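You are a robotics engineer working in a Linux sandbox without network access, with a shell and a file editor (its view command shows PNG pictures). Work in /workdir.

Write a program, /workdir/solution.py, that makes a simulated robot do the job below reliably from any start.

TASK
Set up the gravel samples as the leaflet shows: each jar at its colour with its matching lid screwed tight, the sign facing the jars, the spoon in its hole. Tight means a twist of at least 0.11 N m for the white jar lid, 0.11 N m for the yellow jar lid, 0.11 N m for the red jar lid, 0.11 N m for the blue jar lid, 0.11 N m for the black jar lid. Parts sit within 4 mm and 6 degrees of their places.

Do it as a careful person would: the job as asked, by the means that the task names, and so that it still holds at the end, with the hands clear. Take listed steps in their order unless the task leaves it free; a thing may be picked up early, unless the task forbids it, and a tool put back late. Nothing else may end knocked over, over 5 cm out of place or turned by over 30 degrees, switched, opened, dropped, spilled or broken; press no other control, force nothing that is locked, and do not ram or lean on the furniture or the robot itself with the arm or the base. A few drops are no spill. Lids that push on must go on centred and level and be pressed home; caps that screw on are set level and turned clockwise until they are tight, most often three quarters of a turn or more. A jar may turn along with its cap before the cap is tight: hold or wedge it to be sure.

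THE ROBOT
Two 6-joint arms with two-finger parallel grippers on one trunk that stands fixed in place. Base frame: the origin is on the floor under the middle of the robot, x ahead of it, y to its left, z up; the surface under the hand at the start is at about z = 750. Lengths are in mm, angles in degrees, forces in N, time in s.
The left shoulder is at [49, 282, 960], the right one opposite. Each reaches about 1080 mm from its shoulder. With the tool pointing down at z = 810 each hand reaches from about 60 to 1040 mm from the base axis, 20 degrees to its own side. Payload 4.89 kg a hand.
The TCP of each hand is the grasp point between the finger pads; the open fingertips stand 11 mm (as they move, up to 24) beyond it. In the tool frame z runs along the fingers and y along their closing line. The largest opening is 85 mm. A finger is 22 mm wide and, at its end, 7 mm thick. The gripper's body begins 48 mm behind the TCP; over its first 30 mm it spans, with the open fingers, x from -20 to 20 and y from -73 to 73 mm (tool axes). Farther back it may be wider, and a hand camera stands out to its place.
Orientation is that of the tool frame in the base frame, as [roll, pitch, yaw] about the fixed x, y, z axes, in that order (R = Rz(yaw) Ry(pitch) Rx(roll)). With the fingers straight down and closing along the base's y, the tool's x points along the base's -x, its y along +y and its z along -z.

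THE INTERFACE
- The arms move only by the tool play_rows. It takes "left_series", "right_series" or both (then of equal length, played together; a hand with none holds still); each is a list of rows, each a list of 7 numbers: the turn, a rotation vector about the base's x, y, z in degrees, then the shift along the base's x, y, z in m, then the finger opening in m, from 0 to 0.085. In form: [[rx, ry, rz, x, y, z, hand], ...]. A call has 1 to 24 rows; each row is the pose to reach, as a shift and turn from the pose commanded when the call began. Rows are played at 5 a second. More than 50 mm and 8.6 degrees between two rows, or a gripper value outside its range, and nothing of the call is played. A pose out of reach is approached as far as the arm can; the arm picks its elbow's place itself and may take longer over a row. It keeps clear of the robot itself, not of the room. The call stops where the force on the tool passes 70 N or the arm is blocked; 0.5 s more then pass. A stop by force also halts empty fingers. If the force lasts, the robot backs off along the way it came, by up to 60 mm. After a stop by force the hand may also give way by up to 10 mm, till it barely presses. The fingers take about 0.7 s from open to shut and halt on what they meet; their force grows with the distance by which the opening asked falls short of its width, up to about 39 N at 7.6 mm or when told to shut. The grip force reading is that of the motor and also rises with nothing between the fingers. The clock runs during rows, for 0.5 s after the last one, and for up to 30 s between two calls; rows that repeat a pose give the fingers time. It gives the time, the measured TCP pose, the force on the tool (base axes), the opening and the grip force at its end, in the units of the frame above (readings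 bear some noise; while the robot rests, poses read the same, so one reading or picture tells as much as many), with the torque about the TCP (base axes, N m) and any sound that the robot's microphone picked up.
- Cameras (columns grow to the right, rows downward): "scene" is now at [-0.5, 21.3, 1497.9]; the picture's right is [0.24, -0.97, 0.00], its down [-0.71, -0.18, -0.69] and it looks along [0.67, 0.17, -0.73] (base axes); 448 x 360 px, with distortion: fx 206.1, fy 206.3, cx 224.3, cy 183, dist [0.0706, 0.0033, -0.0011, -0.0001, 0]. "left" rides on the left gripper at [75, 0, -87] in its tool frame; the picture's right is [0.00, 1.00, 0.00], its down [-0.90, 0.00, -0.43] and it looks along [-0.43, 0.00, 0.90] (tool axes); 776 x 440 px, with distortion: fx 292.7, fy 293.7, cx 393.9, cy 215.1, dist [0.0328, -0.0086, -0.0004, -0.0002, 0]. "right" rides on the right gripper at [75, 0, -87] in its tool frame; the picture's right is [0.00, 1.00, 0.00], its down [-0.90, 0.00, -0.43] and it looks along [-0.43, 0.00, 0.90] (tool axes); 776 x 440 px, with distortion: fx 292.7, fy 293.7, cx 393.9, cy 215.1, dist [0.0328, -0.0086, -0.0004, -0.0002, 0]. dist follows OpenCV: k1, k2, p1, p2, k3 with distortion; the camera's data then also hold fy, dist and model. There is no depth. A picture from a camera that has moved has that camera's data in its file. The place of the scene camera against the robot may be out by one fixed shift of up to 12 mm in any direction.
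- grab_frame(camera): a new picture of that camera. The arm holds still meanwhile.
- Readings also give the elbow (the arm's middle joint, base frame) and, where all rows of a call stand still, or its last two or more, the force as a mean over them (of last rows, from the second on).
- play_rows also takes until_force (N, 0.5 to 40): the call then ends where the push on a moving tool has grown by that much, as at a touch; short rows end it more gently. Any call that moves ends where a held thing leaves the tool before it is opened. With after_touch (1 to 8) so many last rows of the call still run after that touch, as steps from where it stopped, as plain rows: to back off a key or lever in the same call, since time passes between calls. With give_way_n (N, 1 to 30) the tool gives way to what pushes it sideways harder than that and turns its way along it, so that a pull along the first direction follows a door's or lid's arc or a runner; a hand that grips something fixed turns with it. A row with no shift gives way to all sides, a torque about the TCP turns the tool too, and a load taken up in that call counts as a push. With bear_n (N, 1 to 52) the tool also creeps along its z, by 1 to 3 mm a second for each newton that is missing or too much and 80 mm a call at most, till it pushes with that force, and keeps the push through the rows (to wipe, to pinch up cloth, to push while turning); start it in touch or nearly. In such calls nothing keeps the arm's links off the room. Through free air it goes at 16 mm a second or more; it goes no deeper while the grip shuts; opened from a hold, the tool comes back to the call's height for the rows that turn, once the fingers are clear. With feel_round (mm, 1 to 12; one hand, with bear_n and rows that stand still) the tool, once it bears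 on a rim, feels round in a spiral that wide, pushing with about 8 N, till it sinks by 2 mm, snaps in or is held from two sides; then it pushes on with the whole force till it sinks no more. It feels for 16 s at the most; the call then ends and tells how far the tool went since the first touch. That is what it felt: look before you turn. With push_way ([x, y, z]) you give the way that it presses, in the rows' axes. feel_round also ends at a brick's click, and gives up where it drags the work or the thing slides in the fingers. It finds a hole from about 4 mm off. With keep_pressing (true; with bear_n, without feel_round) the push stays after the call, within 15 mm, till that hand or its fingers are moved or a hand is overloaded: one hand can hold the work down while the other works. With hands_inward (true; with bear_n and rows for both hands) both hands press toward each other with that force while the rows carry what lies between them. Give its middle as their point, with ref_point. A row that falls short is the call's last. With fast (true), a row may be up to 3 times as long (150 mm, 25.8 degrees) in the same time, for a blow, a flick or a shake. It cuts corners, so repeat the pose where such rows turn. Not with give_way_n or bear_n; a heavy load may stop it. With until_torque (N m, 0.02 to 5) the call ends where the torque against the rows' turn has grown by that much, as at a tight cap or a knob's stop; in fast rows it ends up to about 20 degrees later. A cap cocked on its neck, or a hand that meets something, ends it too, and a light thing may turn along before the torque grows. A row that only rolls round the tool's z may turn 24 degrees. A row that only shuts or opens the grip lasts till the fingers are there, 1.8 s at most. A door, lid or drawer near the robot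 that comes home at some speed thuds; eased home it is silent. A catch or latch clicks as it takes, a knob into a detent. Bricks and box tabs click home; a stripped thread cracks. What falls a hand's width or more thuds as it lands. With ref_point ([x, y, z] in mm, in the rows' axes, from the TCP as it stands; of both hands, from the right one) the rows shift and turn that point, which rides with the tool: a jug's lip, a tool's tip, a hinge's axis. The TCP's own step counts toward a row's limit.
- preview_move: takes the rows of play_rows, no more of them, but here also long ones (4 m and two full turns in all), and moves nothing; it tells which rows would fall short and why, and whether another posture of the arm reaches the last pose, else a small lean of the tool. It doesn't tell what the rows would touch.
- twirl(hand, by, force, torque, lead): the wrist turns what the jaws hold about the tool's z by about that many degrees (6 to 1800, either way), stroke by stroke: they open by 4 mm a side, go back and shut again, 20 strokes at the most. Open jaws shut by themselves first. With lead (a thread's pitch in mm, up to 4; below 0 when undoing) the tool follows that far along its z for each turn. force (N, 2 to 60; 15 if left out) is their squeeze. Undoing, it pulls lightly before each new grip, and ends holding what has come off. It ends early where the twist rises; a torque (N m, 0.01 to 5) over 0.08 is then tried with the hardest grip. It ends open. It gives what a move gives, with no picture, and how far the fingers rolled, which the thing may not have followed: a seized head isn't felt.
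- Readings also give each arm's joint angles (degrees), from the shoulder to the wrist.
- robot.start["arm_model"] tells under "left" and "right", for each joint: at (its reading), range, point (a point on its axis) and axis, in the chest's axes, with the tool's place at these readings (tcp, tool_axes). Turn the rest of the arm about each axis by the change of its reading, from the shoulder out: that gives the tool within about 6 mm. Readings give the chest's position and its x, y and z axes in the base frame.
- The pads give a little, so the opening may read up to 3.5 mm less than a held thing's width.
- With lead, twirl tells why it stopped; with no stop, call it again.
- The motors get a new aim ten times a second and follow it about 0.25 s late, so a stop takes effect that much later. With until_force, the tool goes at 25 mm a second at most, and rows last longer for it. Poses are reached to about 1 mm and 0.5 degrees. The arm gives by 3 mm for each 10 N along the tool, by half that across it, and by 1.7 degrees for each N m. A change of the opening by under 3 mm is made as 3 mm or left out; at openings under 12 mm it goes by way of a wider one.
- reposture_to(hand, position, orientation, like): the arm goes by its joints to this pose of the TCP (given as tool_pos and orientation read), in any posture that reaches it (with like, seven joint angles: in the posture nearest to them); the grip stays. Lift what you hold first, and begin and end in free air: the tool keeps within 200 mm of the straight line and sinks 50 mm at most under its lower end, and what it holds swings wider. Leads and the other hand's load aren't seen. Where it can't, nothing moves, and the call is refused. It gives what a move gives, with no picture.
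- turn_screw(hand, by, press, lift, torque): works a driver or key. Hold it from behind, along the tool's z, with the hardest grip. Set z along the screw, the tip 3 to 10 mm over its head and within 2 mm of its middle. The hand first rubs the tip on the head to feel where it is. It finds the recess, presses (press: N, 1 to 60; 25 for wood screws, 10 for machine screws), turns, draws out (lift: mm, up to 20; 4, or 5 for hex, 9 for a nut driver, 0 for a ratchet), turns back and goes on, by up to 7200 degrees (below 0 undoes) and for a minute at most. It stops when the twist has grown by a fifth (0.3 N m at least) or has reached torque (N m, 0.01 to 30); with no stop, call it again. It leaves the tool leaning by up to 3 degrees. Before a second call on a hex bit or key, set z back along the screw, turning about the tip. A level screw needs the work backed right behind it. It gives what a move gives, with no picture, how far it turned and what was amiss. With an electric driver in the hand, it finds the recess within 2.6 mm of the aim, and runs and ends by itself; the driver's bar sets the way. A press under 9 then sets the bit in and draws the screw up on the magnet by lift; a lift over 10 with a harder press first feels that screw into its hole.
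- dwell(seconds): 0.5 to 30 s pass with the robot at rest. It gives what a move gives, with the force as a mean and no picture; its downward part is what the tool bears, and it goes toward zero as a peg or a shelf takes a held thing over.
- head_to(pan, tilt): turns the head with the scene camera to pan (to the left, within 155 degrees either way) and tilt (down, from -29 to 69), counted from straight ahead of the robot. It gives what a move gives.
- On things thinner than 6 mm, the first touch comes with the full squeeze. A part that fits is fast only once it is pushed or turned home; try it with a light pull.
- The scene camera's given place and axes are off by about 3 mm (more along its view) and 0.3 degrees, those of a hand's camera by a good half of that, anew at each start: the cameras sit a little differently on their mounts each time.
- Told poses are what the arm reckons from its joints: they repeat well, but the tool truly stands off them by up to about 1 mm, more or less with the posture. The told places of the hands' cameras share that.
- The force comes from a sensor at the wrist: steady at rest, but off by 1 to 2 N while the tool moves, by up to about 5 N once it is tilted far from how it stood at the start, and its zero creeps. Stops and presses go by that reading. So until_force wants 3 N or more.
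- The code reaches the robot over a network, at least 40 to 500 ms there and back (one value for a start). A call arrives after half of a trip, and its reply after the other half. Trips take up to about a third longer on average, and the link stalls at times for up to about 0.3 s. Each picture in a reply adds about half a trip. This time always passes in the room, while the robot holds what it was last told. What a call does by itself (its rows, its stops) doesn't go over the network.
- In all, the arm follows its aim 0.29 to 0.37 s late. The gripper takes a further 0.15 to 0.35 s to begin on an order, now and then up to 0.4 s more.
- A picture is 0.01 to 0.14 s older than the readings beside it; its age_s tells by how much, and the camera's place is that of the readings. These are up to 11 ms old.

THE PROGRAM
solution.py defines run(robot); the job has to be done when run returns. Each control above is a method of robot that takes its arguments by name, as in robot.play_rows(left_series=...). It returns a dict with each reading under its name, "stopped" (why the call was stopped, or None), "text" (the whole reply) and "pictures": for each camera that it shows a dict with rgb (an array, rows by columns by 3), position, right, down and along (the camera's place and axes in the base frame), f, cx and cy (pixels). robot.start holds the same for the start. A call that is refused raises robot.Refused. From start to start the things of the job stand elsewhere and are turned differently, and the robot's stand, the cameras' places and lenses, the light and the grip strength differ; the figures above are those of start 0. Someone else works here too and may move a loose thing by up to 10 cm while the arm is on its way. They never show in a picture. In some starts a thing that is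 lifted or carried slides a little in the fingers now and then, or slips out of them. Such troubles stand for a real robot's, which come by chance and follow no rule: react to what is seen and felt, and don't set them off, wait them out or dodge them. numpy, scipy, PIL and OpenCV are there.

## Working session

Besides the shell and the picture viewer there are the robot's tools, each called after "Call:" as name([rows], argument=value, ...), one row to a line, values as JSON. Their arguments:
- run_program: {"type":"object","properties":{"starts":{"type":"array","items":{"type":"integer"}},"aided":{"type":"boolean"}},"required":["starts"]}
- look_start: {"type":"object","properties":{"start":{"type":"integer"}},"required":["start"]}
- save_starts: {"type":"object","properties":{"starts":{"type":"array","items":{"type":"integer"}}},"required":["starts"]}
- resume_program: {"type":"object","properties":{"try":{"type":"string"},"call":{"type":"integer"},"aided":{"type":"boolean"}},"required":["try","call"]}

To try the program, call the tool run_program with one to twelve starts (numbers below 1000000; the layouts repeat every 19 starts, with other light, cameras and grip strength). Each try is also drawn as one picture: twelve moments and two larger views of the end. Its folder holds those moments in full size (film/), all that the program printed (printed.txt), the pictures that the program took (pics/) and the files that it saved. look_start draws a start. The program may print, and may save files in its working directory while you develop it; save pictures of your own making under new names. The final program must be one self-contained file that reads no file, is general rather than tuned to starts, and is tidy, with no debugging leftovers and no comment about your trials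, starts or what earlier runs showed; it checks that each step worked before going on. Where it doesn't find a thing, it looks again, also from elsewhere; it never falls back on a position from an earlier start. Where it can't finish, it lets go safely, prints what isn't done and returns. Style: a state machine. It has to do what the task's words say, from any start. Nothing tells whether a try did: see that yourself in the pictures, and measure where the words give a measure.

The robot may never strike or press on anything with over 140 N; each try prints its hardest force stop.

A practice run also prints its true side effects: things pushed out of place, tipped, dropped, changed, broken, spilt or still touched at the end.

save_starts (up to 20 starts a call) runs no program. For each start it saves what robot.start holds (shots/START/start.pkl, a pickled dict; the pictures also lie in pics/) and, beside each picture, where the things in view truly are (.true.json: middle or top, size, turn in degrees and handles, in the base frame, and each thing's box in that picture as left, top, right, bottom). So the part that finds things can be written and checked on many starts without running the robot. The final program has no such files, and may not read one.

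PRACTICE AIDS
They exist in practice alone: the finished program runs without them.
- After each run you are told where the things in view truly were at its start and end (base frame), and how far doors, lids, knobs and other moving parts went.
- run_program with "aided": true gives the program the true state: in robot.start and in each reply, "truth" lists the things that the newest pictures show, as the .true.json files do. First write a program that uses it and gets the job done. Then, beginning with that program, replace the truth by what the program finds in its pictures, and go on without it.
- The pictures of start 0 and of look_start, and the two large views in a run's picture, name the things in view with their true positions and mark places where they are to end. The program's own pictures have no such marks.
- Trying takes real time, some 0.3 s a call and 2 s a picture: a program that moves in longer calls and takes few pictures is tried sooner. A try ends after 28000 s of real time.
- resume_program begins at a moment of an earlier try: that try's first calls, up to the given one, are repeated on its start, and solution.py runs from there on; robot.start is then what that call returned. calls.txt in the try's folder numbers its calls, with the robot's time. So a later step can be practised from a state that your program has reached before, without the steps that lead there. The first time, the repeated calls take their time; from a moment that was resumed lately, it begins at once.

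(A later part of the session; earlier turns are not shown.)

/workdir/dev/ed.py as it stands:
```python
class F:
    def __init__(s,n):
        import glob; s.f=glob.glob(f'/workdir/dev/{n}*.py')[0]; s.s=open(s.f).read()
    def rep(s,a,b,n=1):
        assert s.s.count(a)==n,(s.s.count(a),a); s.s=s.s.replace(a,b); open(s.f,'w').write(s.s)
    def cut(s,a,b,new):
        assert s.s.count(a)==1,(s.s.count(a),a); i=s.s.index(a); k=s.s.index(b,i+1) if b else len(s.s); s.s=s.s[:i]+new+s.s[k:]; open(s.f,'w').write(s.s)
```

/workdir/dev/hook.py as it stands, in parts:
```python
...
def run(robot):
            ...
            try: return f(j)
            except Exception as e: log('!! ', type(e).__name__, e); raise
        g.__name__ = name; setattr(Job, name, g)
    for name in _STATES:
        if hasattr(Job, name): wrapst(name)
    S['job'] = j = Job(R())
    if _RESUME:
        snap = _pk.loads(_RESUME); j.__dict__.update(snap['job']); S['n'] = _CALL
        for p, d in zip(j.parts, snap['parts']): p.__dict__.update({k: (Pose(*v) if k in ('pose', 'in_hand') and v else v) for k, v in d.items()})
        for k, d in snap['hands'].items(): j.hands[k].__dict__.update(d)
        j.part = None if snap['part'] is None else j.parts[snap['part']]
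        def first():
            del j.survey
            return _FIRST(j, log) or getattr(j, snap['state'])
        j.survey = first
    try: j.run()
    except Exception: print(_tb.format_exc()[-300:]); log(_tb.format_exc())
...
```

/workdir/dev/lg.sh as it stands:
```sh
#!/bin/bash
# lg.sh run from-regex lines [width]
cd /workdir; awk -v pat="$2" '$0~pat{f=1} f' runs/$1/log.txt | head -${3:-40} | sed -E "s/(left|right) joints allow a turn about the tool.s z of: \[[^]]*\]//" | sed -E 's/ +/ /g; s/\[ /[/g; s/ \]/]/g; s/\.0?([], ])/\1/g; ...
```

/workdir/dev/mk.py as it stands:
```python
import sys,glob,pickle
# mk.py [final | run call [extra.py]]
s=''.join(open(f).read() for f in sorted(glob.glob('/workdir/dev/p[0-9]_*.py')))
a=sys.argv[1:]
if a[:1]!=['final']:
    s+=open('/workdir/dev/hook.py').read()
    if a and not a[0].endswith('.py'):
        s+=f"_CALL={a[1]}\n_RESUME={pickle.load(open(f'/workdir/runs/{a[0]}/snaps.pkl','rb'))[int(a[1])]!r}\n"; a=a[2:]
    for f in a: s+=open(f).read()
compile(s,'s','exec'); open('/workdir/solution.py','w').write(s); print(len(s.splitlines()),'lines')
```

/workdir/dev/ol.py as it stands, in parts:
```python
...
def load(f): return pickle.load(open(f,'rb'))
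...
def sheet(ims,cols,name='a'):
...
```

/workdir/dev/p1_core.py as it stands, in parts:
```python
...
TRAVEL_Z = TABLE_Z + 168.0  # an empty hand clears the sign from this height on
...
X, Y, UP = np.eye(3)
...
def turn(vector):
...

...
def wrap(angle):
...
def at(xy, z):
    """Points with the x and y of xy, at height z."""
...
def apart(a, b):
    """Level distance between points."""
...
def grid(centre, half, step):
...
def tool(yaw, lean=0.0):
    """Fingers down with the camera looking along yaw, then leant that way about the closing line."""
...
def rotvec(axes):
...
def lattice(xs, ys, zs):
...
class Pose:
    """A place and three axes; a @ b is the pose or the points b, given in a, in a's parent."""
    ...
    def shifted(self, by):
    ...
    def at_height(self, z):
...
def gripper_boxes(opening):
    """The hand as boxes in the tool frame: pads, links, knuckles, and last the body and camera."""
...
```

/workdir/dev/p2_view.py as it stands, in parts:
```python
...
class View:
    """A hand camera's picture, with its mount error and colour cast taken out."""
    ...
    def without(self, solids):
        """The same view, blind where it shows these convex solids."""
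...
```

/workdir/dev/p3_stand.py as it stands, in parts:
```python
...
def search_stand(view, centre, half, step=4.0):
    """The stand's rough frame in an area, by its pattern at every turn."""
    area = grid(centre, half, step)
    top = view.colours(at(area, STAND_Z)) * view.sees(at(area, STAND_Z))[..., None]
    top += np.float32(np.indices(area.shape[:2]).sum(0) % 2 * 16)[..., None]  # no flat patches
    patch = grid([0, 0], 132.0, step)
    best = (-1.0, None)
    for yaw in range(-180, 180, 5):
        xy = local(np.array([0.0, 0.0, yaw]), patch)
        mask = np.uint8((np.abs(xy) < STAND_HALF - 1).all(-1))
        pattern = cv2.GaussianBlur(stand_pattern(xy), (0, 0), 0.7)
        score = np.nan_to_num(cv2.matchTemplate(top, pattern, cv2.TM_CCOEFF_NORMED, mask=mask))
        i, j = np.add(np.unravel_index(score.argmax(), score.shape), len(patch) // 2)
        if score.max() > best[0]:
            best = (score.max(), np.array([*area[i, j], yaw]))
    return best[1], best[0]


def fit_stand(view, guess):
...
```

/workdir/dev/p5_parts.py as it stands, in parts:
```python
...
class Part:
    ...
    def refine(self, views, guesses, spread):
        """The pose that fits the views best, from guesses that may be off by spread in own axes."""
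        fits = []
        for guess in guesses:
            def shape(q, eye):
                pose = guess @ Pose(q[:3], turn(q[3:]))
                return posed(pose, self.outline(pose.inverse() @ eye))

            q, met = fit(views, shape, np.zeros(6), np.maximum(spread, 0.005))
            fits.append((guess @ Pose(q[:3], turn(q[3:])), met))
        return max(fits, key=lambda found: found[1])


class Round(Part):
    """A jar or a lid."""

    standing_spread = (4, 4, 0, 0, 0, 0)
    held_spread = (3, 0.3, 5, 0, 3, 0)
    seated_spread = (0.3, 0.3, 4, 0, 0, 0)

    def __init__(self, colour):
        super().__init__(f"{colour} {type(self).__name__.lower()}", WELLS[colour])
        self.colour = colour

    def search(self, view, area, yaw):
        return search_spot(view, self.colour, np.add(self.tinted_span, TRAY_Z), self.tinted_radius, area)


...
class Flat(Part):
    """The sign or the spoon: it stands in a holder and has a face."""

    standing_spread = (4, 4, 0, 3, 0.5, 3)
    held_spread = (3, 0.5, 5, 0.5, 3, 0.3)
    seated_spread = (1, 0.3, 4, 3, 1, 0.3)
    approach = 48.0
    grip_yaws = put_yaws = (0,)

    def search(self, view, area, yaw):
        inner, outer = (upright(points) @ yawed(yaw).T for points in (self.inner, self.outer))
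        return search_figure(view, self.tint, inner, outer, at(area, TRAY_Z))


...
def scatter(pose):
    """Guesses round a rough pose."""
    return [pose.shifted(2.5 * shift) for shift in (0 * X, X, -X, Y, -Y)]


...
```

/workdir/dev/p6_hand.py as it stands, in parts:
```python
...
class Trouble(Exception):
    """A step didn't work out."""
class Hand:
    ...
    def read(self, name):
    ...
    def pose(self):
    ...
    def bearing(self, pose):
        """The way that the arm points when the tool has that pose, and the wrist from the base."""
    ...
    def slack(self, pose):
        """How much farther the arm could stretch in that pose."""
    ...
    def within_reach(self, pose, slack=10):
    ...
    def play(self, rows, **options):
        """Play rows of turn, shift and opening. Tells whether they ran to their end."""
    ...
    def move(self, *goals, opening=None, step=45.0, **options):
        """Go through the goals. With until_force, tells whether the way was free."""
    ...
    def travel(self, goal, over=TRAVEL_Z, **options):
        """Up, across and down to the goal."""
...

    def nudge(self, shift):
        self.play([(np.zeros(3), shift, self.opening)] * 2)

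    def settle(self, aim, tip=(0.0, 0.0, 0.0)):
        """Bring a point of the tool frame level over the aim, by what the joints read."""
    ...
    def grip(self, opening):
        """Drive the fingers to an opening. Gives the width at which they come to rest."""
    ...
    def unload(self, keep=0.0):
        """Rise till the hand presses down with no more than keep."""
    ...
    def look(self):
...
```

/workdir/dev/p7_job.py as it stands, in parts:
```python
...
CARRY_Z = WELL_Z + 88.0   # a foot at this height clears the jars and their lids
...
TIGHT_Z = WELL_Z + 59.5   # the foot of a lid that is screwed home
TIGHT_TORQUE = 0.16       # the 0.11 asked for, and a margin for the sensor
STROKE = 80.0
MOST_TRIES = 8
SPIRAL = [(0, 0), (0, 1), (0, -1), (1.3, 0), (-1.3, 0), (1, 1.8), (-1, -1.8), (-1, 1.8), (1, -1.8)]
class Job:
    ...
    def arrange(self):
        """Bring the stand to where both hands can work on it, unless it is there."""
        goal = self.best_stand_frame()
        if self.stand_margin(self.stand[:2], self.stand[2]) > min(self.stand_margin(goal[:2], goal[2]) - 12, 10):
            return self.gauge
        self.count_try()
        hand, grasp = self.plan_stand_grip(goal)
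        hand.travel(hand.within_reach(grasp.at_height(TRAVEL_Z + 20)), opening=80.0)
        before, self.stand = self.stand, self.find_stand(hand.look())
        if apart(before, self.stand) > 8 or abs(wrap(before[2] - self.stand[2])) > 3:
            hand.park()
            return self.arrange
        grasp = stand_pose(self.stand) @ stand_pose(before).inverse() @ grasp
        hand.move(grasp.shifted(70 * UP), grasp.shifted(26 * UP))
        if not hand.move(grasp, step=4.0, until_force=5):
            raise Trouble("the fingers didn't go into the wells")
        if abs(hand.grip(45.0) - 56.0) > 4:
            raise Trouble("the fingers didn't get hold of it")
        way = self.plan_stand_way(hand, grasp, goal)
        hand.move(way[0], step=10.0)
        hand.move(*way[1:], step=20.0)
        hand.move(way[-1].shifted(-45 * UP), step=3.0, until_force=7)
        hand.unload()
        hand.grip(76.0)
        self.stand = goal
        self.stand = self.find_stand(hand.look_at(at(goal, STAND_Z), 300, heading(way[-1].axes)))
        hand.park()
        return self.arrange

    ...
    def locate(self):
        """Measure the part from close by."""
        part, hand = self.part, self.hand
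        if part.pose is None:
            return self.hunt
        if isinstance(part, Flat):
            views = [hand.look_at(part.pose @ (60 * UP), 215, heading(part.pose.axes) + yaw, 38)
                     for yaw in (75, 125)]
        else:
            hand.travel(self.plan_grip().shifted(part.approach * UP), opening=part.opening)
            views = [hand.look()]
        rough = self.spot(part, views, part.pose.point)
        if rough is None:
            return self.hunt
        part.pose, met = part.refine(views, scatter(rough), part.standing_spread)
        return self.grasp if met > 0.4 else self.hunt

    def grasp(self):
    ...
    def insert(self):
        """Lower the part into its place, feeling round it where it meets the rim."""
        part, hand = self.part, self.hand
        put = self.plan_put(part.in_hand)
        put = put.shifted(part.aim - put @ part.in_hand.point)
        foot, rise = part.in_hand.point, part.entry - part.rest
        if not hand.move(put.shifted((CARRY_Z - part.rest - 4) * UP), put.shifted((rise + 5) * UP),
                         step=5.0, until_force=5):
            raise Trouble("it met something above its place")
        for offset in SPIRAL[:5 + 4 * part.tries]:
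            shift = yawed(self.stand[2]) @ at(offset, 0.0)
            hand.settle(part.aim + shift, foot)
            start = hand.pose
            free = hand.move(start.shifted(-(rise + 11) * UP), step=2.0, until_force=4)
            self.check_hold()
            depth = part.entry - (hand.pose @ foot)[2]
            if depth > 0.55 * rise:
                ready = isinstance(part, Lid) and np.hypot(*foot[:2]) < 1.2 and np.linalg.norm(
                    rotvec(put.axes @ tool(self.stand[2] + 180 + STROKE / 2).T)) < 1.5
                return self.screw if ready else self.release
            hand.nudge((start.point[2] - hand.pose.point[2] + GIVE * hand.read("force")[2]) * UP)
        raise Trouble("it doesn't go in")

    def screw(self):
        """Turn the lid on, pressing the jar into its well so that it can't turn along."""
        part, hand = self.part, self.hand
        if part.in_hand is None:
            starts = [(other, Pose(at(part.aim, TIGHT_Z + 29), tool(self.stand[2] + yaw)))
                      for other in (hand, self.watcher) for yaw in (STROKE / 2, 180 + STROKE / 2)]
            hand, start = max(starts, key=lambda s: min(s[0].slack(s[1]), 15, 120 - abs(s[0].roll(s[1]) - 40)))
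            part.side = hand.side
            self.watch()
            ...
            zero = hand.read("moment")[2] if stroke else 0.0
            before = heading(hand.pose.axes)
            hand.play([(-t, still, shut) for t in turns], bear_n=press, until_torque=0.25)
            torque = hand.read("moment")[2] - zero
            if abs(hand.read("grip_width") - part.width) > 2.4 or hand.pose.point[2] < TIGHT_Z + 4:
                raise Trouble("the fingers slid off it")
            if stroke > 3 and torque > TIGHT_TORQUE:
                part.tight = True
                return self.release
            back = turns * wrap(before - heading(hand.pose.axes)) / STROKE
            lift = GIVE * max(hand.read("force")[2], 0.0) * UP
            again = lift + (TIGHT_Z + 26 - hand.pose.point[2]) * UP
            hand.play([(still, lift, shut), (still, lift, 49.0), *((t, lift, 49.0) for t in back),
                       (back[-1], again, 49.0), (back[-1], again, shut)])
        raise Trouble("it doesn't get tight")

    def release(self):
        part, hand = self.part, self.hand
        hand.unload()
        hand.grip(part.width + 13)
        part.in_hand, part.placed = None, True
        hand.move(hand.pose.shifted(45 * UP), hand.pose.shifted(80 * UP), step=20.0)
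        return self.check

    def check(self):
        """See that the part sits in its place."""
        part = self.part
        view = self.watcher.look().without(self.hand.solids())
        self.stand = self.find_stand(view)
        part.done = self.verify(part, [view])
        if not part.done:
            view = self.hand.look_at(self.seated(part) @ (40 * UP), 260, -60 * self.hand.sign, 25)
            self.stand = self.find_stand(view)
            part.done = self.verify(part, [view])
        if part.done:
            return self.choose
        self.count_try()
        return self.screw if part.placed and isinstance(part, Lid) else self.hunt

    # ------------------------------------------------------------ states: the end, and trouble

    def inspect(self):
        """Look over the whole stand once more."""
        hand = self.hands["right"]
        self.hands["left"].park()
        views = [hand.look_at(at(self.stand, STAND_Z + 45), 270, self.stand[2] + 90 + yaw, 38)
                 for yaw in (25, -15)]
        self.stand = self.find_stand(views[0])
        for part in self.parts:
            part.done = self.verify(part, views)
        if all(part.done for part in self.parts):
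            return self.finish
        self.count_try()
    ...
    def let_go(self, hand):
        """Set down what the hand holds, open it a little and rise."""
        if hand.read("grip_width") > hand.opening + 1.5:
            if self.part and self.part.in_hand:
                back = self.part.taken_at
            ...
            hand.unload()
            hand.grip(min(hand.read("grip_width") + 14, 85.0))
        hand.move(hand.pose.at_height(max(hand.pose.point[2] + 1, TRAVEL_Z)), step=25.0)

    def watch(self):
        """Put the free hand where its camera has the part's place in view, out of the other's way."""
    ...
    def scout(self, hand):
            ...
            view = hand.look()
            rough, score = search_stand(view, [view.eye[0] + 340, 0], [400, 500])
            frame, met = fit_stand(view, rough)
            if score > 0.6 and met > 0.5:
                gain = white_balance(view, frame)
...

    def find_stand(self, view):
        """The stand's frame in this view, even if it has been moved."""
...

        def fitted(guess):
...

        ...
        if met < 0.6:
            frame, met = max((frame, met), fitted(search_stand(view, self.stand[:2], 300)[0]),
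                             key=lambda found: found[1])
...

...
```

```bash
cd /workdir; cat dev/ol.py; ls runs/013_start4/pics | head -5; python3 -c "
from PIL import Image
ims=[Image.open(f'runs/013_start4/pics/{n}_left.png') for n in ('161','163','166','174')]
W=Image.new('RGB',(776*2,880))
for i,m in enumerate(ims): W.paste(m,(776*(i%2),440*(i//2)))
W.save('/tmp/a.png')"; dev/lg.sh 013_start4 '== grasp white jar call 174' 22 200
```

```text
# offline helpers
import pickle, glob, time, json
for _f in sorted(glob.glob('/workdir/dev/p[0-9]_*.py')): exec(compile(open(_f).read(), _f, 'exec'))
np.set_printoptions(precision=2, suppress=True, linewidth=200)
def load(f): return pickle.load(open(f,'rb'))
def getview(f, hand, mount=np.zeros(6), gain=np.ones(3)):
    n=f.split('/')[-1]; op=62 if n.startswith('jar_') else 58 if n.startswith('lid_') else 50 if n.startswith(('sign1','spoon1')) else 85
    p=load(f); v=View(p,mount,gain); Rt=v.told@np.array([[0, 1, 0], [-0.902, 0, -0.431], [-0.431, 0, 0.902]]); P=Pose(p['position']-Rt@CAMERA,Rt); v.tool=P
    v=v.without([P@lattice(*b) for b in gripper_boxes(p.get('opening',op))[:-1]+[-1,1]]); v.T={t['name']:t for t in p['truth'] or []}; return v
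def draw(v, outline, k=3, half=(110,90), reach=3):
    im=cv2.resize(np.clip(v.rgb[:,:,::-1],0,255).astype(np.uint8),None,fx=k,fy=k,interpolation=cv2.INTER_CUBIC)
    px,n,w,seen=find_edges(v,outline,reach); uv=v.project(outline[:,:3])
    for a,b,ww,s in zip(uv,px,w,seen):
        if s:
            cv2.circle(im,tuple(int(x) for x in (a+.5)*k),1,(0,255,255),-1)
            if ww>0: cv2.circle(im,tuple(int(x) for x in (b+.5)*k),1,(255,0,255),-1)
    c=(uv.min(0)+uv.max(0))/2*k
    return np.ascontiguousarray(cv2.getRectSubPix(im,(2*half[0]*k,2*half[1]*k),(float(np.clip(c[0],0,im.shape[1]-1)),float(np.clip(c[1],0,im.shape[0]-1))))[::-1,::-1])
def sheet(ims,cols,name='a'):
    ims=list(ims)
    while len(ims)%cols: ims.append(ims[0]*0)
    cv2.imwrite(f'/workdir/pics/{name}.png',np.vstack([np.hstack(ims[i:i+cols]) for i in range(0,len(ims),cols)]))
def truth0(s):
    T={}
    for f in sorted(glob.glob(f'/workdir/shots/{s%19}/pics/*.true.json')):
        j=json.load(open(f)); j=j if isinstance(j,list) else j.get('things',j)
        for t in j: T[t['name']]=t
    T.setdefault('jar tray',T['red gravel jar']); T.setdefault('lid tray',dict(centre=(np.array(T['red jar lid']['centre'])+T['blue jar lid']['centre'])/2,yaw=T['red jar lid']['yaw']))
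    return T
_cal={}
def V(s,n):
    h='left' if n.startswith(('surveyL','calleft','gap','jar')) else 'right'
    R=f'/workdir/runs/009_start{s}/'
    if (s,h) not in _cal:
        m,fr=load('/workdir/dev/cal.pkl')[s,h]
        _cal[s,h]=m,fr,np.mean([white_balance(getview(R+f'cal{h}{k}.pkl',h,m),fr) for k in range(5)],0)
    m,fr,g=_cal[s,h]; v=getview(R+n+'.pkl',h,m,g); v.stand=fr; return v
SS=(1,3,4,8,11,12)
000_left.json
000_left.png
000_right.json
000_right.png
000_scene.json
== grasp white jar call 174 t327.9
 175 t331.6 l 13r [3.8 5 39.8 -1.8 1.4 -0 62] > [972.5 334.2 857.7] [-179.9 6.2 164.4] F [0.4 -0.1 1] M [0.03, 0.08, 0.03] w 62.4 0 
 176 t334.1 l 9r [0.1 0.2 0.1 0.2 -0.3 -44.7 62] {force: 5} > [972.6 333.7 813.4] [179.7 5.9 164.8] F [0 0.3 0.7] M [-0.04, 0.03, 0.03] w 62.4 0 
 177 look left
 FIT white jar 1 met 0.38 [972.2 332.7 789] d [1.2 -0.4 0] [-0 0 -0] err [3.2 -8.3 0] tilt 0
 178 t336.2 l 3r [0 0 0 0 0 0 25] > [972.7 333.7 813.7] [179.7 5.9 164.8] F [0.2 0.7 1.2] M [-0.03, 0.02, 0.02] w 37.2 29.6 
 179 t337.7 l 4r [0 0 0 0 0 25 25] > [972.5 333.6 837.7] [179.7 5.9 164.8] F [0.4 0.5 -0.8] M [-0.06, 0.06, 0.01] w 37.2 29.5 
== carry white jar call 179 t337.7
 180 t341.4 l 15r [-0.3 0.2 -74.6 -212.6 -145.6 68 25] > [759.8 188.9 906.4] [-180 5.7 90] F [0.6 0.1 -0.8] M [-0.02, 0.11, 0] w 37.2 29.8 
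== align white jar call 180 t341.4
 181 look left
 182 look right
 STAND met 0.95 [766.4 91.8 -89.8] err [0.4 -0.2 0.2]
 STAND met 0.95 [766.7 90.6 -89.8] err [0.7 -1.4 0.2]
 FIT white jar 1 met 0.35 [759.6 190.2 883.3] d [2.1 0.2 1.6] [-0 -1.5 -0] err [-0.4 -4.8 1.3] tilt 0
 FIT white jar 11 met 0.95 [760.6 191.1 877.8] d [3 -0.8 -3.9] [0 -1.4 0] err [0.6 -3.9 -4.2] tilt 0
== insert white jar call 182 t341.4
 183 t346.4 l 13r [-1.7 -0 0.2 -0.2 -3.7 -59.7 25] {force: 5} > [760 184.9 846.8] [-179.9 7.6 90.1] F [1 -0.1 0] M [0.03, 0.15, -0.01] w 37.2 29.5 
 184 t347.5 l 2r [0 0 0 -0.2 0.4 0 25] > [760 184.9 846.6] [-179.9 7.6 90.1] F [0.9 -0.3 0] M [0.06, 0.14, -0.01] w 37.2 30 
 185 t348.6 l 2r [0 0 0 -0.2 0.4 0 25] > [760.1 185.6 846.2] [-179.9 7.6 90.1] F [1.3 -0.4 -0.1] M [0.09, 0.2, -0.01] w 37.2 30.1 
 186 t352.7 l 16r [0 0 0 0 0 -31 25] {force: 4} > [759.8 184.9 818.1] [-179.9 7.5 90.1] F [0.9 -0.7 1.4] M [0.1, 0.1, -0.01] w 37.2 29.7 stopped in row 16 (left hand): TOUCH; the commanded pose now li
== release white jar call 186 t352.7Traceback (most recent call last):
  File "<string>", line 3, in <module>
    ims=[Image.open(f'runs/013_start4/pics/{n}_left.png') for n in ('161','163','166','174')]
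         ~~~~~~~~~~^^^^^^^^^^^^^^^^^^^^^^^^^^^^^^^^^^^^^^
    fp = builtins.open(filename, "rb")
FileNotFoundError: [Errno 2] No such file or directory: 'runs/013_start4/pics/161_left.png'
```

View /tmp/a.png

```text
The path /tmp/a.png does not exist. Please provide a valid path.
```

```bash
cd /workdir; ls runs/013_start4/pics/*.png | xargs -n1 basename | tr '\n' ' '; grep -c look runs/013_start4/log.txt; sed -n 1,6p runs/013_start4/calls.txt | cut -c1-200; cat runs/013_start4/pics/001_left.json; du -sh runs; df -h /workdir | tail -1
```

```text
000_left.png 000_right.png 000_scene.png 002_left.png 005_left.png 008_right.png 011_right.png 013_right.png 018_left.png 029_left.png 032_left.png 036_right.png 038_right.png 041_right.png 043_right.png 046_right.png 048_right.png 053_left.png 066_left.png 072_left.png 074_left.png 077_left.png 079_left.png 083_right.png 085_right.png 087_right.png 090_right.png 095_left.png 098_left.png 104_left.png 105_right.png 114_right.png 117_left.png 124_left.png 129_left.png 130_right.png 139_right.png 142_left.png 149_left.png 153_left.png 154_right.png 162_right.png 166_left.png 172_left.png 177_left.png 178_right.png 186_right.png 190_left.png 192_left.png 194_left.png 198_left.png 202_left.png 204_left.png 206_left.png 210_left.png 214_left.png 215_right.png 223_right.png 227_right.png 231_right.png 235_right.png 236_left.png 242_left.png 244_right.png 285_right.png 287_left.png 311_right.png 315_right.png 322_right.png 326_right.png 327_left.png 332_left.png 334_right.png 360_left.png 363_right.png 366_right.png 370_right.png 371_left.png 378_left.png 380_right.png 408_left.png 411_right.png 414_right.png 419_right.png 420_left.png 428_left.png 430_right.png 462_left.png 465_right.png 469_right.png 473_right.png 474_left.png 479_left.png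 481_right.png 516_left.png 518_right.png 551_left.png 555_right.png 557_right.png 563_right.png 564_left.png 570_left.png 573_right.png 575_right.png 581_right.png 582_left.png 588_left.png 591_right.png 593_right.png 106
1 1.7 s play_rows
2 1.8 s grab_frame
3 6.0 s play_rows
4 6.1 s grab_frame
5 9.0 s play_rows
6 10.5 s play_rows
541M	runs
/dev/vda        252G  2.0G   80G   3% /cat: runs/013_start4/pics/001_left.json: No such file or directory
```

```bash
cd /workdir; head -20 runs/013_start4/calls.txt | tr '\n' ';'; echo; head -22 runs/013_start4/log.txt | cut -c1-60; wc -l runs/013_start*/calls.txt; cat runs/013_start4/printed.txt; ls -la runs/013_start4 runs/013_start0; head -12 runs/013_start0/calls.txt | tr '\n' ';'; head -12 runs/013_start0/log.txt | cut -c1-60
```

```text
1 1.7 s play_rows;2 1.8 s grab_frame;3 6.0 s play_rows;4 6.1 s grab_frame;5 9.0 s play_rows;6 10.5 s play_rows;7 10.6 s grab_frame;8 14.7 s play_rows;9 14.8 s grab_frame;10 18.9 s play_rows;11 19.0 s grab_frame;12 22.4 s play_rows;13 32.7 s play_rows;14 32.8 s grab_frame;15 34.6 s play_rows;16 36.7 s play_rows;17 38.4 s play_rows;18 40.5 s play_rows;19 45.2 s play_rows;20 46.3 s play_rows;
== survey  call 0 t0
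  1 t1.7 l 5r [  0.  -20.   -0.  -44.4 -29.4 128.5  85. ]  >
  2 look left
   STAND met 0.90 [884.4 106.3 119.3] err [-2.6 -2.7 -0.7]
  3 t6.0 l 10r [   0.    19.9    0.1  336.   179.7 -134.2   
  4 look left
  5 t9.0 l 9r [  -0.1   -0.    -0.3 -356.     9.5    8.    8
  6 t10.5 r 4r [ -0.1 -20.   -0.  -35.6 -34.2  69.7  85. ]  
  7 look right
   STAND met 0.91 [883.9 107.9 119.5] err [-3.1 -1.1 -0.5]
  8 t14.7 r 9r [   0.2   20.    -0.1  285.1   72.7 -134.7   
  9 look right
  10 t18.9 r 13r [ -0.2   0.1  90.1 -87.8 216.3  54.2  85. ]
  11 look right
  12 t22.4 r 13r [   0.4   -0.1  -90.1 -216.6 -479.3  -46.  
== arrange  call 12 t22.4
  13 t32.7 l 20r [   0.2   -0.1 -150.2  349.5 -308.7  -65.4 
  14 look left
   STAND met 0.81 [888.8 107.4 119.4] err [ 1.8 -1.6 -0.6]
   MOVED wooden sample stand [887.0, 109.0, 764.0] -> [937.0
  15 t34.6 l 5r [   0.1    0.    -0.1    4.8   -0.5 -131.7  
   MOVED wooden sample stand [937.0, 141.0, 764.0] -> [951.0
  367 runs/013_start0/calls.txt
  543 runs/013_start4/calls.txt
  910 total
arrange (stand): the fingers didn't get hold of it
grasp (white jar): it isn't between the fingers
screw (white lid): the fingers slid off it
release (yellow lid): the right hand falls short of its aim
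release (red lid): the right hand falls short of its aim
screw (black lid): the fingers slid off it
All parts are in place.
t 1053.5 calls 543 cpu 50
runs/013_start0:
total 2116
drwxr-xr-x  4 agent agent    4096 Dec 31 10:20 .
drwxr-xr-x 23 agent agent    4096 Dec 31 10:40 ..
-rw-r--r--  1 agent agent    7984 Jan  1  1970 calls.txt
drwxr-xr-x  2 agent agent    4096 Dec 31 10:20 film
-rw-r--r--  1 agent agent 1387101 Jan  1  1970 film.png
-rw-r--r--  1 agent agent   81715 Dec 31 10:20 log.txt
-rw-r--r--  1 agent agent  204701 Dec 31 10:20 meta.pkl
drwxr-xr-x  2 agent agent    4096 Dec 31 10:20 pics
-rw-r--r--  1 agent agent     569 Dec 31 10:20 printed.txt
-rw-r--r--  1 agent agent  391195 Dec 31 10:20 snaps.pkl
-rw-r--r--  1 agent agent   64385 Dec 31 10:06 solution.py

runs/013_start4:
total 2532
drwxr-xr-x  4 agent agent    4096 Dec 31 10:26 .
drwxr-xr-x 23 agent agent    4096 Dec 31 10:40 ..
-rw-r--r--  1 agent agent   11923 Jan  1  1970 calls.txt
drwxr-xr-x  2 agent agent    4096 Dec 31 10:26 film
-rw-r--r--  1 agent agent 1363934 Jan  1  1970 film.png
-rw-r--r--  1 agent agent  121631 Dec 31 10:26 log.txt
-rw-r--r--  1 agent agent  321510 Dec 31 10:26 meta.pkl
drwxr-xr-x  2 agent agent   12288 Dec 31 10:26 pics
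-rw-r--r--  1 agent agent     352 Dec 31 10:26 printed.txt
-rw-r--r--  1 agent agent  669803 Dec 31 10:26 snaps.pkl
-rw-r--r--  1 agent agent   64385 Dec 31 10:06 solution.py
1 1.5 s play_rows;2 1.7 s grab_frame;3 5.2 s play_rows;4 5.3 s grab_frame;5 7.6 s play_rows;6 9.4 s play_rows;7 9.6 s grab_frame;8 13.1 s play_rows;9 13.2 s grab_frame;10 17.4 s play_rows;11 17.6 s grab_frame;12 21.1 s play_rows;== survey  call 0 t0
  1 t1.5 l 4r [  0.1 -19.9   0.1 -78.5  -9.6  45.3  85. ]  >
  2 look left
   STAND met 0.91 [696.8  43.2  -4.2] err [ 1.8 -1.8 -0.2]
  3 t5.2 l 6r [   0.1   20.     0.    87.8   98.7 -134.7   8
  4 look left
  5 t7.6 l 5r [  -0.2   -0.1    0.2 -107.7   90.7    7.5   8
  6 t9.4 r 5r [  0.  -19.9  -0.  -90.3  39.2  94.5  85. ]  >
  7 look right
   STAND met 0.92 [693.1  44.9  -4.3] err [-1.9 -0.1 -0.3]
  8 t13.1 r 5r [  -0.    19.9    0.    94.7   60.  -134.7   
  9 look right
```

```bash
cd /workdir; cat runs/013_start4/pics/002_left.json | cut -c1-600; cat >> dev/ol.py <<'E'
import functools
@functools.lru_cache(None)
def META(run):
    m=load(f'/workdir/runs/{run}/meta.pkl'); fs=sorted((f for f in glob.glob(f'/workdir/runs/{run}/pics/*.png') if '/000_' not in f),key=lambda f:int(f.split('/')[-1].split('_')[0]))
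    assert len(fs)==len(m),(len(fs),len(m))
    for x,f in zip(m,fs): x['file']=f
    return {x['n']:x for x in m}
def RV(run,n):
    x=META(run)[n]; p=json.load(open(x['file'][:-3]+'json')); p['rgb']=cv2.imread(x['file'])[:,:,::-1]
    pt,ax,w=x['hands'][x['side']]; P=Pose(pt,ax)
    v=View(p,x['mount'],x['gain']).without([P@lattice(*b) for b in gripper_boxes(np.clip(w,0,85))[:-1]+[-1,1]]); v.T=x['truth']; v.tool=P; v.meta=x
    return v
def raw(run,ns,cols=2,k=1):
    sheet([cv2.resize(cv2.imread(META(run)[n]['file'])[::-1,::-1],None,fx=k,fy=k,interpolation=cv2.INTER_AREA) for n in ns],cols)
E
python3 -c "
exec(open('dev/ol.py').read()); raw('013_start4',[161,163,166,174])"
```

```text
{"position": [460.3, 229.0, 1185.6], "right": [0.0016, 1.0, -0.0009], "down": [0.7013, -0.0005, 0.7129], "along": [0.7129, -0.0018, -0.7013], "f": 292.7, "cx": 393.9, "cy": 215.1, "fy": 293.7, "dist": [0.0328, -0.0086, -0.0004, -0.0002, 0], "model": "radial", "age_s": 0.021}
```

View /workdir/pics/a.png

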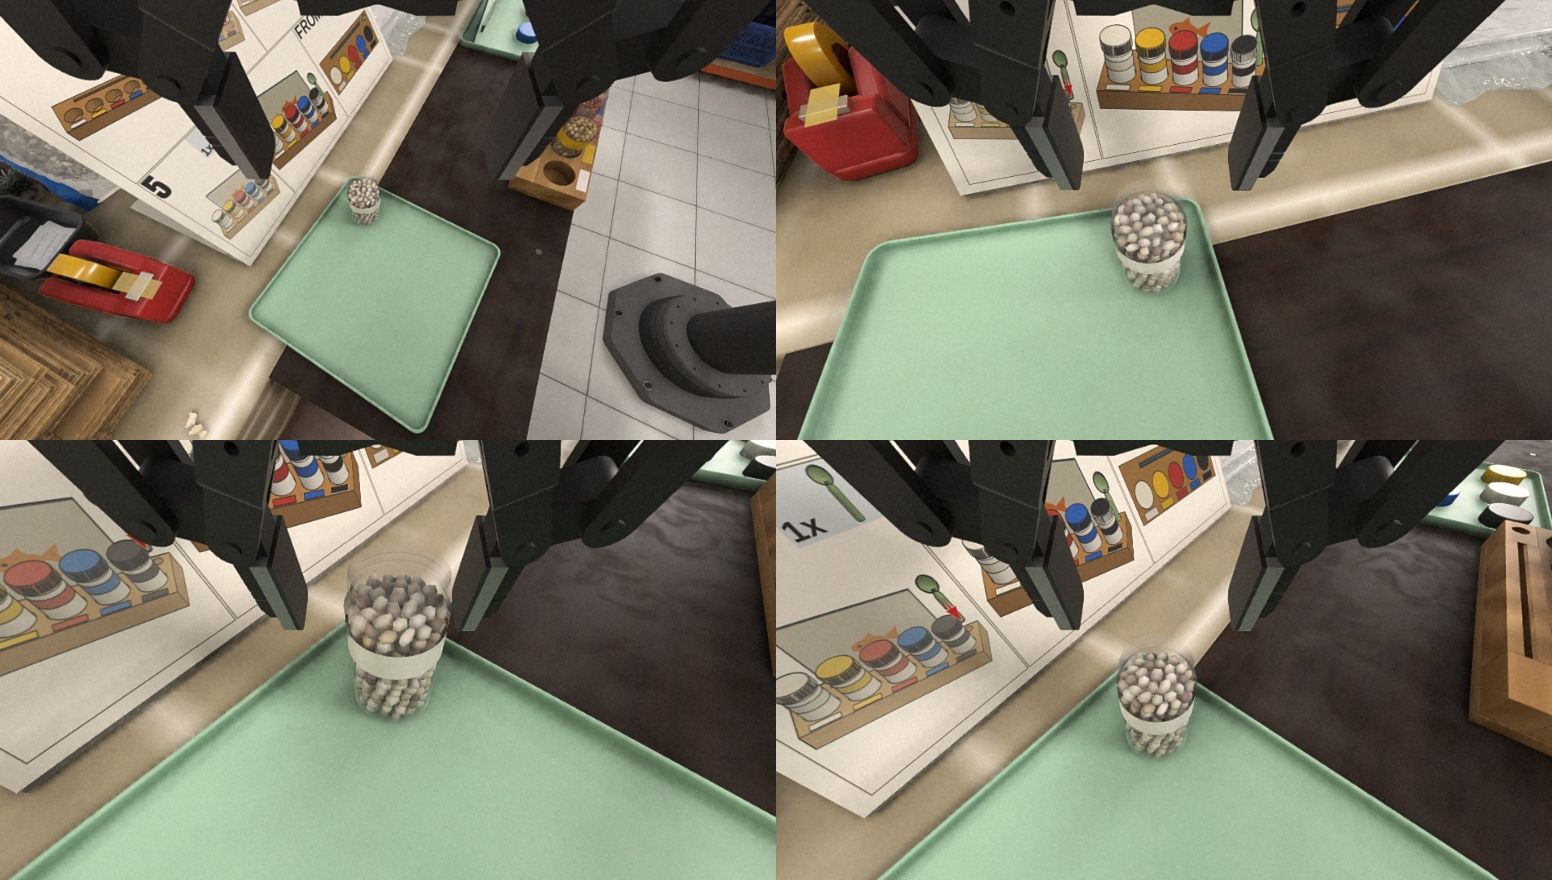

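```bash
cd /workdir; cat > /tmp/e.py <<'E'
exec(open('/workdir/dev/ed.py').read())
f=F('p7')
f.cut('TIGHT_TORQUE = 0.16','MOST_TRIES','''TIGHT_TORQUE = 0.18       # the 0.11 asked for, and a margin for the sensor
TIP_OPENING, TIP = 22.0, 23.5  # with this opening both fingertips, this far out, stand on a lid
LID_HEIGHT = 13.5
STROKE = 310.0
''')
f.rep('''                ready = isinstance(part, Lid) and np.hypot(*foot[:2]) < 1.2 and np.linalg.norm(
                    rotvec(put.axes @ tool(self.stand[2] + 180 + STROKE / 2).T)) < 1.5
                return self.screw if ready else self.release
''','''                return self.release
''')
f.cut('    def screw(self):','    def check(self):','''    def release(self):
        part, hand = self.part, self.hand
        hand.unload()
        hand.grip(part.width + 13)
        part.in_hand, part.placed = None, True
        if isinstance(part, Lid):
            hand.rise(28)
            return self.screw
        hand.rise(80)
        return self.check

    def screw(self):
        """Turn the lid on under the fingertips, whose press keeps the jar from turning along."""
        part = self.part
        above = Pose(at(part.aim, part.rest + LID_HEIGHT + TIP + 9), tool(0))
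        part.side = max((self.hand, self.watcher), key=lambda hand: min(hand.slack(above), 12)).side
        hand = self.hand
        above = Pose(above.point, tool(hand.bearing(above)[0] + STROKE / 2))
        self.watch()
        hand.travel(above, over=CARRY_Z + 32, opening=TIP_OPENING)
        rows = [(-angle * UP, np.zeros(3), TIP_OPENING) for angle in np.linspace(0, STROKE, 17)]
        for press in (15, 45, 50, 50, 50):
            hand.settle(above.point)
            if hand.move(hand.pose.at_height(TIGHT_Z + LID_HEIGHT + TIP - 4), step=2.0, until_force=4):
                raise Trouble("it isn't on its jar")
            stopped = not hand.play(rows, bear_n=press, until_torque=TIGHT_TORQUE)
            gap = hand.pose.point[2] - TIP - LID_HEIGHT - TIGHT_Z
            part.tight = stopped and "torque" in hand.reply["stopped"] and abs(gap) < 2.5
            hand.nudge((0.5 * press + 8) * UP)
            if part.tight:
                hand.rise(50)
                return self.check
            hand.move(above)
        raise Trouble("it doesn't get tight")

''')
f.rep('''        hand.move(hand.pose.at_height(max(hand.pose.point[2] + 1, TRAVEL_Z)), step=25.0)
''','''        hand.rise(max(TRAVEL_Z - hand.pose.point[2], 1.0))
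''')
f.rep('''            rough, score = search_stand(view, [view.eye[0] + 340, 0], [400, 500])
            frame, met = fit_stand(view, rough)
            if score > 0.6 and met > 0.5:''','''            frame, met = fit_stand(view, search_stand(view, [view.eye[0] + 340, 0], [400, 500]))
            if met > 0.6:''')
f.rep('fitted(search_stand(view, self.stand[:2], 300)[0])','fitted(search_stand(view, self.stand[:2], 300))')
f.rep('''        part.pose, met = part.refine(views, scatter(rough), part.standing_spread)
        return self.grasp if met > 0.4 else self.hunt
''','''        part.pose, met = part.refine(views, scatter(rough), part.standing_spread)
        return self.grasp if met > 0.45 else self.hunt
''')
f.rep('''        hand.move(grasp.shifted(70 * UP), grasp.shifted(26 * UP))
''','''        hand.move(grasp.shifted(70 * UP), grasp.shifted(26 * UP))
        before, self.stand = self.stand, self.find_stand(hand.look())
        if apart(before, self.stand) > 4 or abs(wrap(before[2] - self.stand[2])) > 3:
            raise Trouble("it has moved")
''')
g=F('p3'); g.rep("    return best[1], best[0]\n","    return best[1]\n")
g=F('p5')
g.rep('''    return [pose.shifted(2.5 * shift) for shift in (0 * X, X, -X, Y, -Y)]''','''    shifts = sorted(at(grid([0, 0], 12.0, 4.0), 0.0).reshape(-1, 3), key=np.linalg.norm)
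    return [pose.shifted(shift) for shift in shifts[:37]]''')
g.rep('''            fits.append((guess @ Pose(q[:3], turn(q[3:])), met))
''','''            fits.append((guess @ Pose(q[:3], turn(q[3:])), met))
            if met > self.sure:
                break
''')
g.rep('''    standing_spread = (4, 4, 0, 0, 0, 0)
''','''    sure = 0.8
    standing_spread = (4, 4, 0, 0, 0, 0)
''')
g.rep('''    standing_spread = (4, 4, 0, 3, 0.5, 3)
''','''    sure = 0.65
    standing_spread = (4, 4, 0, 3, 0.5, 3)
''')
g=F('p6')
g.rep('''    def nudge(self, shift):''','''    def rise(self, by):
        """Straight up, and nearer to the robot where the arm can't reach that high."""
        self.move(*(self.within_reach(self.pose.shifted(part * by * UP), 2) for part in (0.5, 1)), step=20.0)

    def nudge(self, shift):''')
h=F('hook'); h.rep("k in ('pose', 'in_hand') and v","k in ('pose', 'in_hand', 'taken_at') and v")
E
python3 /tmp/e.py && python3 dev/mk.py 013_start0 184
```

```text
1379 lines
```

Call:
resume_program(try="013_start0", call=184, aided=true)

```text
start 0: the program ran to its end; ended at 720 s after 193 calls; force stops 0; side effects: none; picture: runs/016_start0/film.png
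truly, at the start (base frame, mm): wooden sample stand middle [695.0, 45.0, 764.0], turned -4.0 degrees; white gravel jar middle [728.0, 270.0, 789.0], turned -85.0 degrees; yellow gravel jar middle [592.0, 394.0, 789.0], turned -85.0 degrees; red gravel jar middle [660.0, 332.0, 789.0], turned -85.0 degrees; blue gravel jar middle [605.0, 258.0, 789.0], turned -85.0 degrees; black gravel jar middle [715.0, 405.0, 789.0], turned -85.0 degrees; gravel sign middle [751.0, -150.0, 816.0], turned -90.0 degrees; green sample spoon middle [745.0, -252.0, 806.0], turned -90.0 degrees; white jar lid middle [602.0, -170.0, 761.0], turned -90.0 degrees; yellow jar lid middle [602.0, -238.0, 761.0], turned -90.0 degrees; red jar lid middle [670.0, -205.0, 761.0], turned -90.0 degrees; blue jar lid middle [670.0, -130.0, 761.0], turned -90.0 degrees; black jar lid middle [602.0, -102.0, 761.0], turned -90.0 degrees; lid tray middle [670.0, -170.0, 760.0], turned -90.0 degrees; tare key middle [844.0, -315.0, 777.0], slid to -0.0 (shut 0.0, open 2.0); on/off key middle [853.0, -287.0, 777.0], slid to -0.0 (shut 0.0, open 2.0)
truly, at the end (base frame, mm): wooden sample stand middle [671.0, 81.0, 764.0], turned -87.0 degrees; white gravel jar middle [661.0, 177.0, 793.0], turned -89.0 degrees; yellow gravel jar middle [664.0, 128.0, 793.0], turned -99.0 degrees; red gravel jar middle [666.0, 81.0, 793.0], turned -90.0 degrees; blue gravel jar middle [669.0, 32.0, 793.0], turned -99.0 degrees; black gravel jar middle [670.0, -15.0, 793.0], turned -106.0 degrees; gravel sign middle [701.0, 83.0, 821.0], turned -87.0 degrees; green sample spoon middle [708.0, -26.0, 810.0], turned -87.0 degrees; white jar lid middle [661.0, 177.0, 825.0], turned -169.0 degrees; yellow jar lid middle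 [664.0, 128.0, 825.0], turned -166.0 degrees; red jar lid middle [666.0, 81.0, 825.0], turned -177.0 degrees; blue jar lid middle [669.0, 32.0, 825.0], turned -176.0 degrees; black jar lid middle [670.0, -15.0, 825.0], turned 161.0 degrees; jar tray middle [660.0, 332.0, 756.0], turned -85.0 degrees; lid tray middle [666.0, -170.0, 760.0], turned -90.0 degrees; tare key middle [844.0, -315.0, 777.0], slid to -0.0 (shut 0.0, open 2.0)
truly, parts that move: tare key slides from 0 (shut) to 2 (open) mm: -0 at the start, -0 to -0 on the way, -0 at the end; on/off key slides from 0 (shut) to 2 (open) mm: -0 at the start, -0 to -0 on the way, -0 at the end
All parts are in place.
t 719.7 calls 377 cpu 12
```

```bash
cd /workdir; dev/lg.sh 016_start0 '== release white lid' 18 330; grep bear_n runs/016_start0/log.txt | sed -E 's/ +/ /g' | cut -d'}' -f2 | cut -c1-260; grep "MOVED" runs/016_start0/log.txt; python3 -c "
import pickle;m=pickle.load(open('runs/016_start0/meta.pkl','rb'))
for x in m:
    t=x['truth']
    if x['state']=='align' and 'lid' in x['part'] and x['side']=='left': c=x['part'].split()[0]; print(c,(t[c+' jar lid']['yaw']-t[c+' gravel jar']['yaw'])%360)"
```

```text
== release white lid call 187 t339.2
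 188 t341 r 3r [0 0 0 0 0 0 53.6] > [660.5 174.5 849.2] [179.9 -1.5 -47] F [0.5 0.3 0] M [-0.04, 0.09, 0.02] w 54 0 
 189 t342.6 r 4r [0 0 0 0 0 28 53.6] > [660.2 174.7 876.6] [179.9 -1.5 -47] F [0.5 0.4 -0.6] M [-0.04, 0.1, -0.01] w 54 0.1 
== screw white lid call 189 t342.6
 190 t345.5 r 11r [0.6 1.5 57.7 -1.9 0.8 -7.1 22] > [658.5 175.3 870.2] [-180 -0.3 10.6] F [0.4 0.4 0.4] M [-0.05, 0.1, 0.02] w 22 0.2 
 191 t347.6 r 10r [0 0 0 0 0 -19.7 22] {force: 4} > [658.5 175 860.4] [-180 -0.3 10.6] F [0.6 0.4 1.1] M [-0.05, 0.16, 0.04] w 22 0 stopped in row 7 (right hand): TOUCH; the commanded pose now lies on the rows line, as far along as the tool got
 192 t351.8 r 17r [-0 -0 -310 0 0 0 22] {bear_n: 15, torque: 0.18} > [658.7 175 857.7] [179.7 -0.2 60.8] F [-0.3 -1.5 13.2] M [-0.06, 0.17, 0.03] w 22 0 
 193 t352.9 r 2r [0 0 0 0 0 15.5 22] > [659.2 175 864.7] [179.8 0 60.8] F [0.7 0.2 -0.6] M [-0.03, 0.11, 0] w 22 0.1 
 194 t358.1 r 22r [-0.1 0.1 174.8 -0.5 0.3 2.7 22] > [658.2 175.5 867.9] [180 0 -124.2] F [0.8 0.5 0] M [-0.07, 0.12, 0] w 22 0.1 
 195 t362.4 r 18r [0.1 -0.1 135.1 -0.4 0.2 2.1 22] > [658.3 175.4 869.3] [-180 -0.2 10.7] F [0.1 0.1 -0.2] M [-0.01, 0.05, 0] w 22 0.1 
 196 t364.9 r 10r [0 0 0 0 0 -18.8 22] {force: 4} > [657.5 175.7 857.9] [-180 -0.1 10.6] F [0 0 1.2] M [-0.02, 0.06, 0.02] w 22 0.2 stopped in row 9 (right hand): TOUCH; the commanded pose now lies on the rows line, as far along as the tool got
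 197 t368.5 r 17r [-0 -0 -310 0 0 0 22] {bear_n: 45, torque: 0.18} > [661.7 176 856.1] [179.9 0.3 138.8] F [0.7 1.1 2.5] M [-0.01, 0.09, -0.01] w 18.4 0.2 stopped in row 15 (right hand): the torque grew by the amount asked; the commanded pose is now the measured one
 198 t370.3 r 2r [0 0 0 0 0 30.5 22] > [661.8 176 884.8] [179.9 0.3 139.1] F [0.2 0.4 -0.5] M [-0.05, 0.04, -0.01] w 22.4 0.1 
 199 t372.3 r 6r [0 0 0 0 0 50 22] > [661.8 176.3 935.2] [179.9 0.3 139.1] F [0.2 0.1 -0.8] M [-0.01, 0.06, -0.01] w 22.4 0 
== check white lid call 199 t372.3
 200 look left
 STAND met 0.93 [671.7 78.5 -87.2] err [0.7 -2.5 -0.2]
 FIT white lid 2 met 0.98 [660.9 174.4 824.7] d [-0.3 0 0.5] [0 -0 -0] err [0.9 -2.6 -0.3] tilt 0
 > [658.7 175. 857.7] [179.7 -0.2 60.8] F [-0.3 -1.5 13.2] M [-0.06, 0.17, 0.03] w 22.0 0.0 
 > [661.7 176. 856.1] [179.9 0.3 138.8] F [0.7 1.1 2.5] M [-0.01, 0.09, -0.01] w 18.4 0.2 stopped in row 15 (right hand): the torque grew by the amount asked; the commanded pose is now the measured one
 > [663. 127. 857.7] [179.7 -0.3 57.8] F [-0.1 -1. 14.9] M [-0.12, 0.21, 0.03] w 22.0 1.2 
 > [665.3 128. 856.2] [179.8 0.1 140. ] F [-0.4 0.1 6.3] M [0.04, 0.17, -0.03] w 20.8 0.1 stopped in row 15 (right hand): the torque grew by the amount asked; the commanded pose is now the measured one
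 > [665.9 80.2 857.6] [179.6 -0.5 54.7] F [ 3. -0.3 14.6] M [-0.05, 0.06, 0.03] w 22.0 1.6 
 > [665.6 81.8 856.1] [179.2 0. 132. ] F [ 0.6 -0.2 6.2] M [-0.03, 0.17, -0.06] w 21.6 0.0 stopped in row 15 (right hand): the torque grew by the amount asked; the commanded pose is now the measured one
 > [667.7 31.1 857.5] [-179.9 -0.1 51.8] F [-0.5 -3.6 15.1] M [-0.07, 0.18, 0.01] w 22.0 0.6 
 > [670.6 33. 856.1] [179.5 0.2 126.5] F [0.2 0.5 3.7] M [-0.09, 0.14, -0.05] w 19.6 0.1 stopped in row 15 (right hand): the torque grew by the amount asked; the commanded pose is now the measured one
 > [670. -16.7 857.4] [179.7 -0.3 48.3] F [ 0.8 -1.2 14.7] M [-0.03, 0.19, 0.01] w 22.8 1.0 
 > [671.9 -14.6 856.2] [179.6 0.3 122.6] F [0.4 0.4 3.9] M [0.04, 0.21, -0.07] w 18.0 0.5 stopped in row 15 (right hand): the torque grew by the amount asked; the commanded pose is now the measured one
   MOVED black gravel jar [670.0, -16.0, 793.0] -> [669.0, -17.0, 796.0] -94.0 -> -94.0 tilt 0
   MOVED black gravel jar [669.0, -17.0, 796.0] -> [669.0, -17.0, 793.0] -94.0 -> -94.0 tilt 0
   MOVED green sample spoon [745.0, -252.0, 806.0] -> [740.0, -252.0, 806.0] -90.0 -> -90.0 tilt 0
   MOVED lid tray [670.0, -170.0, 760.0] -> [666.0, -170.0, 760.0] -90.0 -> -90.0 tilt 0
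   MOVED black gravel jar [671.0, -15.0, 793.0] -> [668.0, -15.0, 794.0] -104.0 -> -105.0 tilt 4
   MOVED black jar lid [671.0, -15.0, 825.0] -> [666.0, -15.0, 826.0] 163.0 -> 161.0 tilt 3
   MOVED black jar lid [666.0, -15.0, 826.0] -> [670.0, -15.0, 825.0] 161.0 -> 161.0 tilt 0
yellow 109.0
red 94.0
blue 103.0
black 87.0
```

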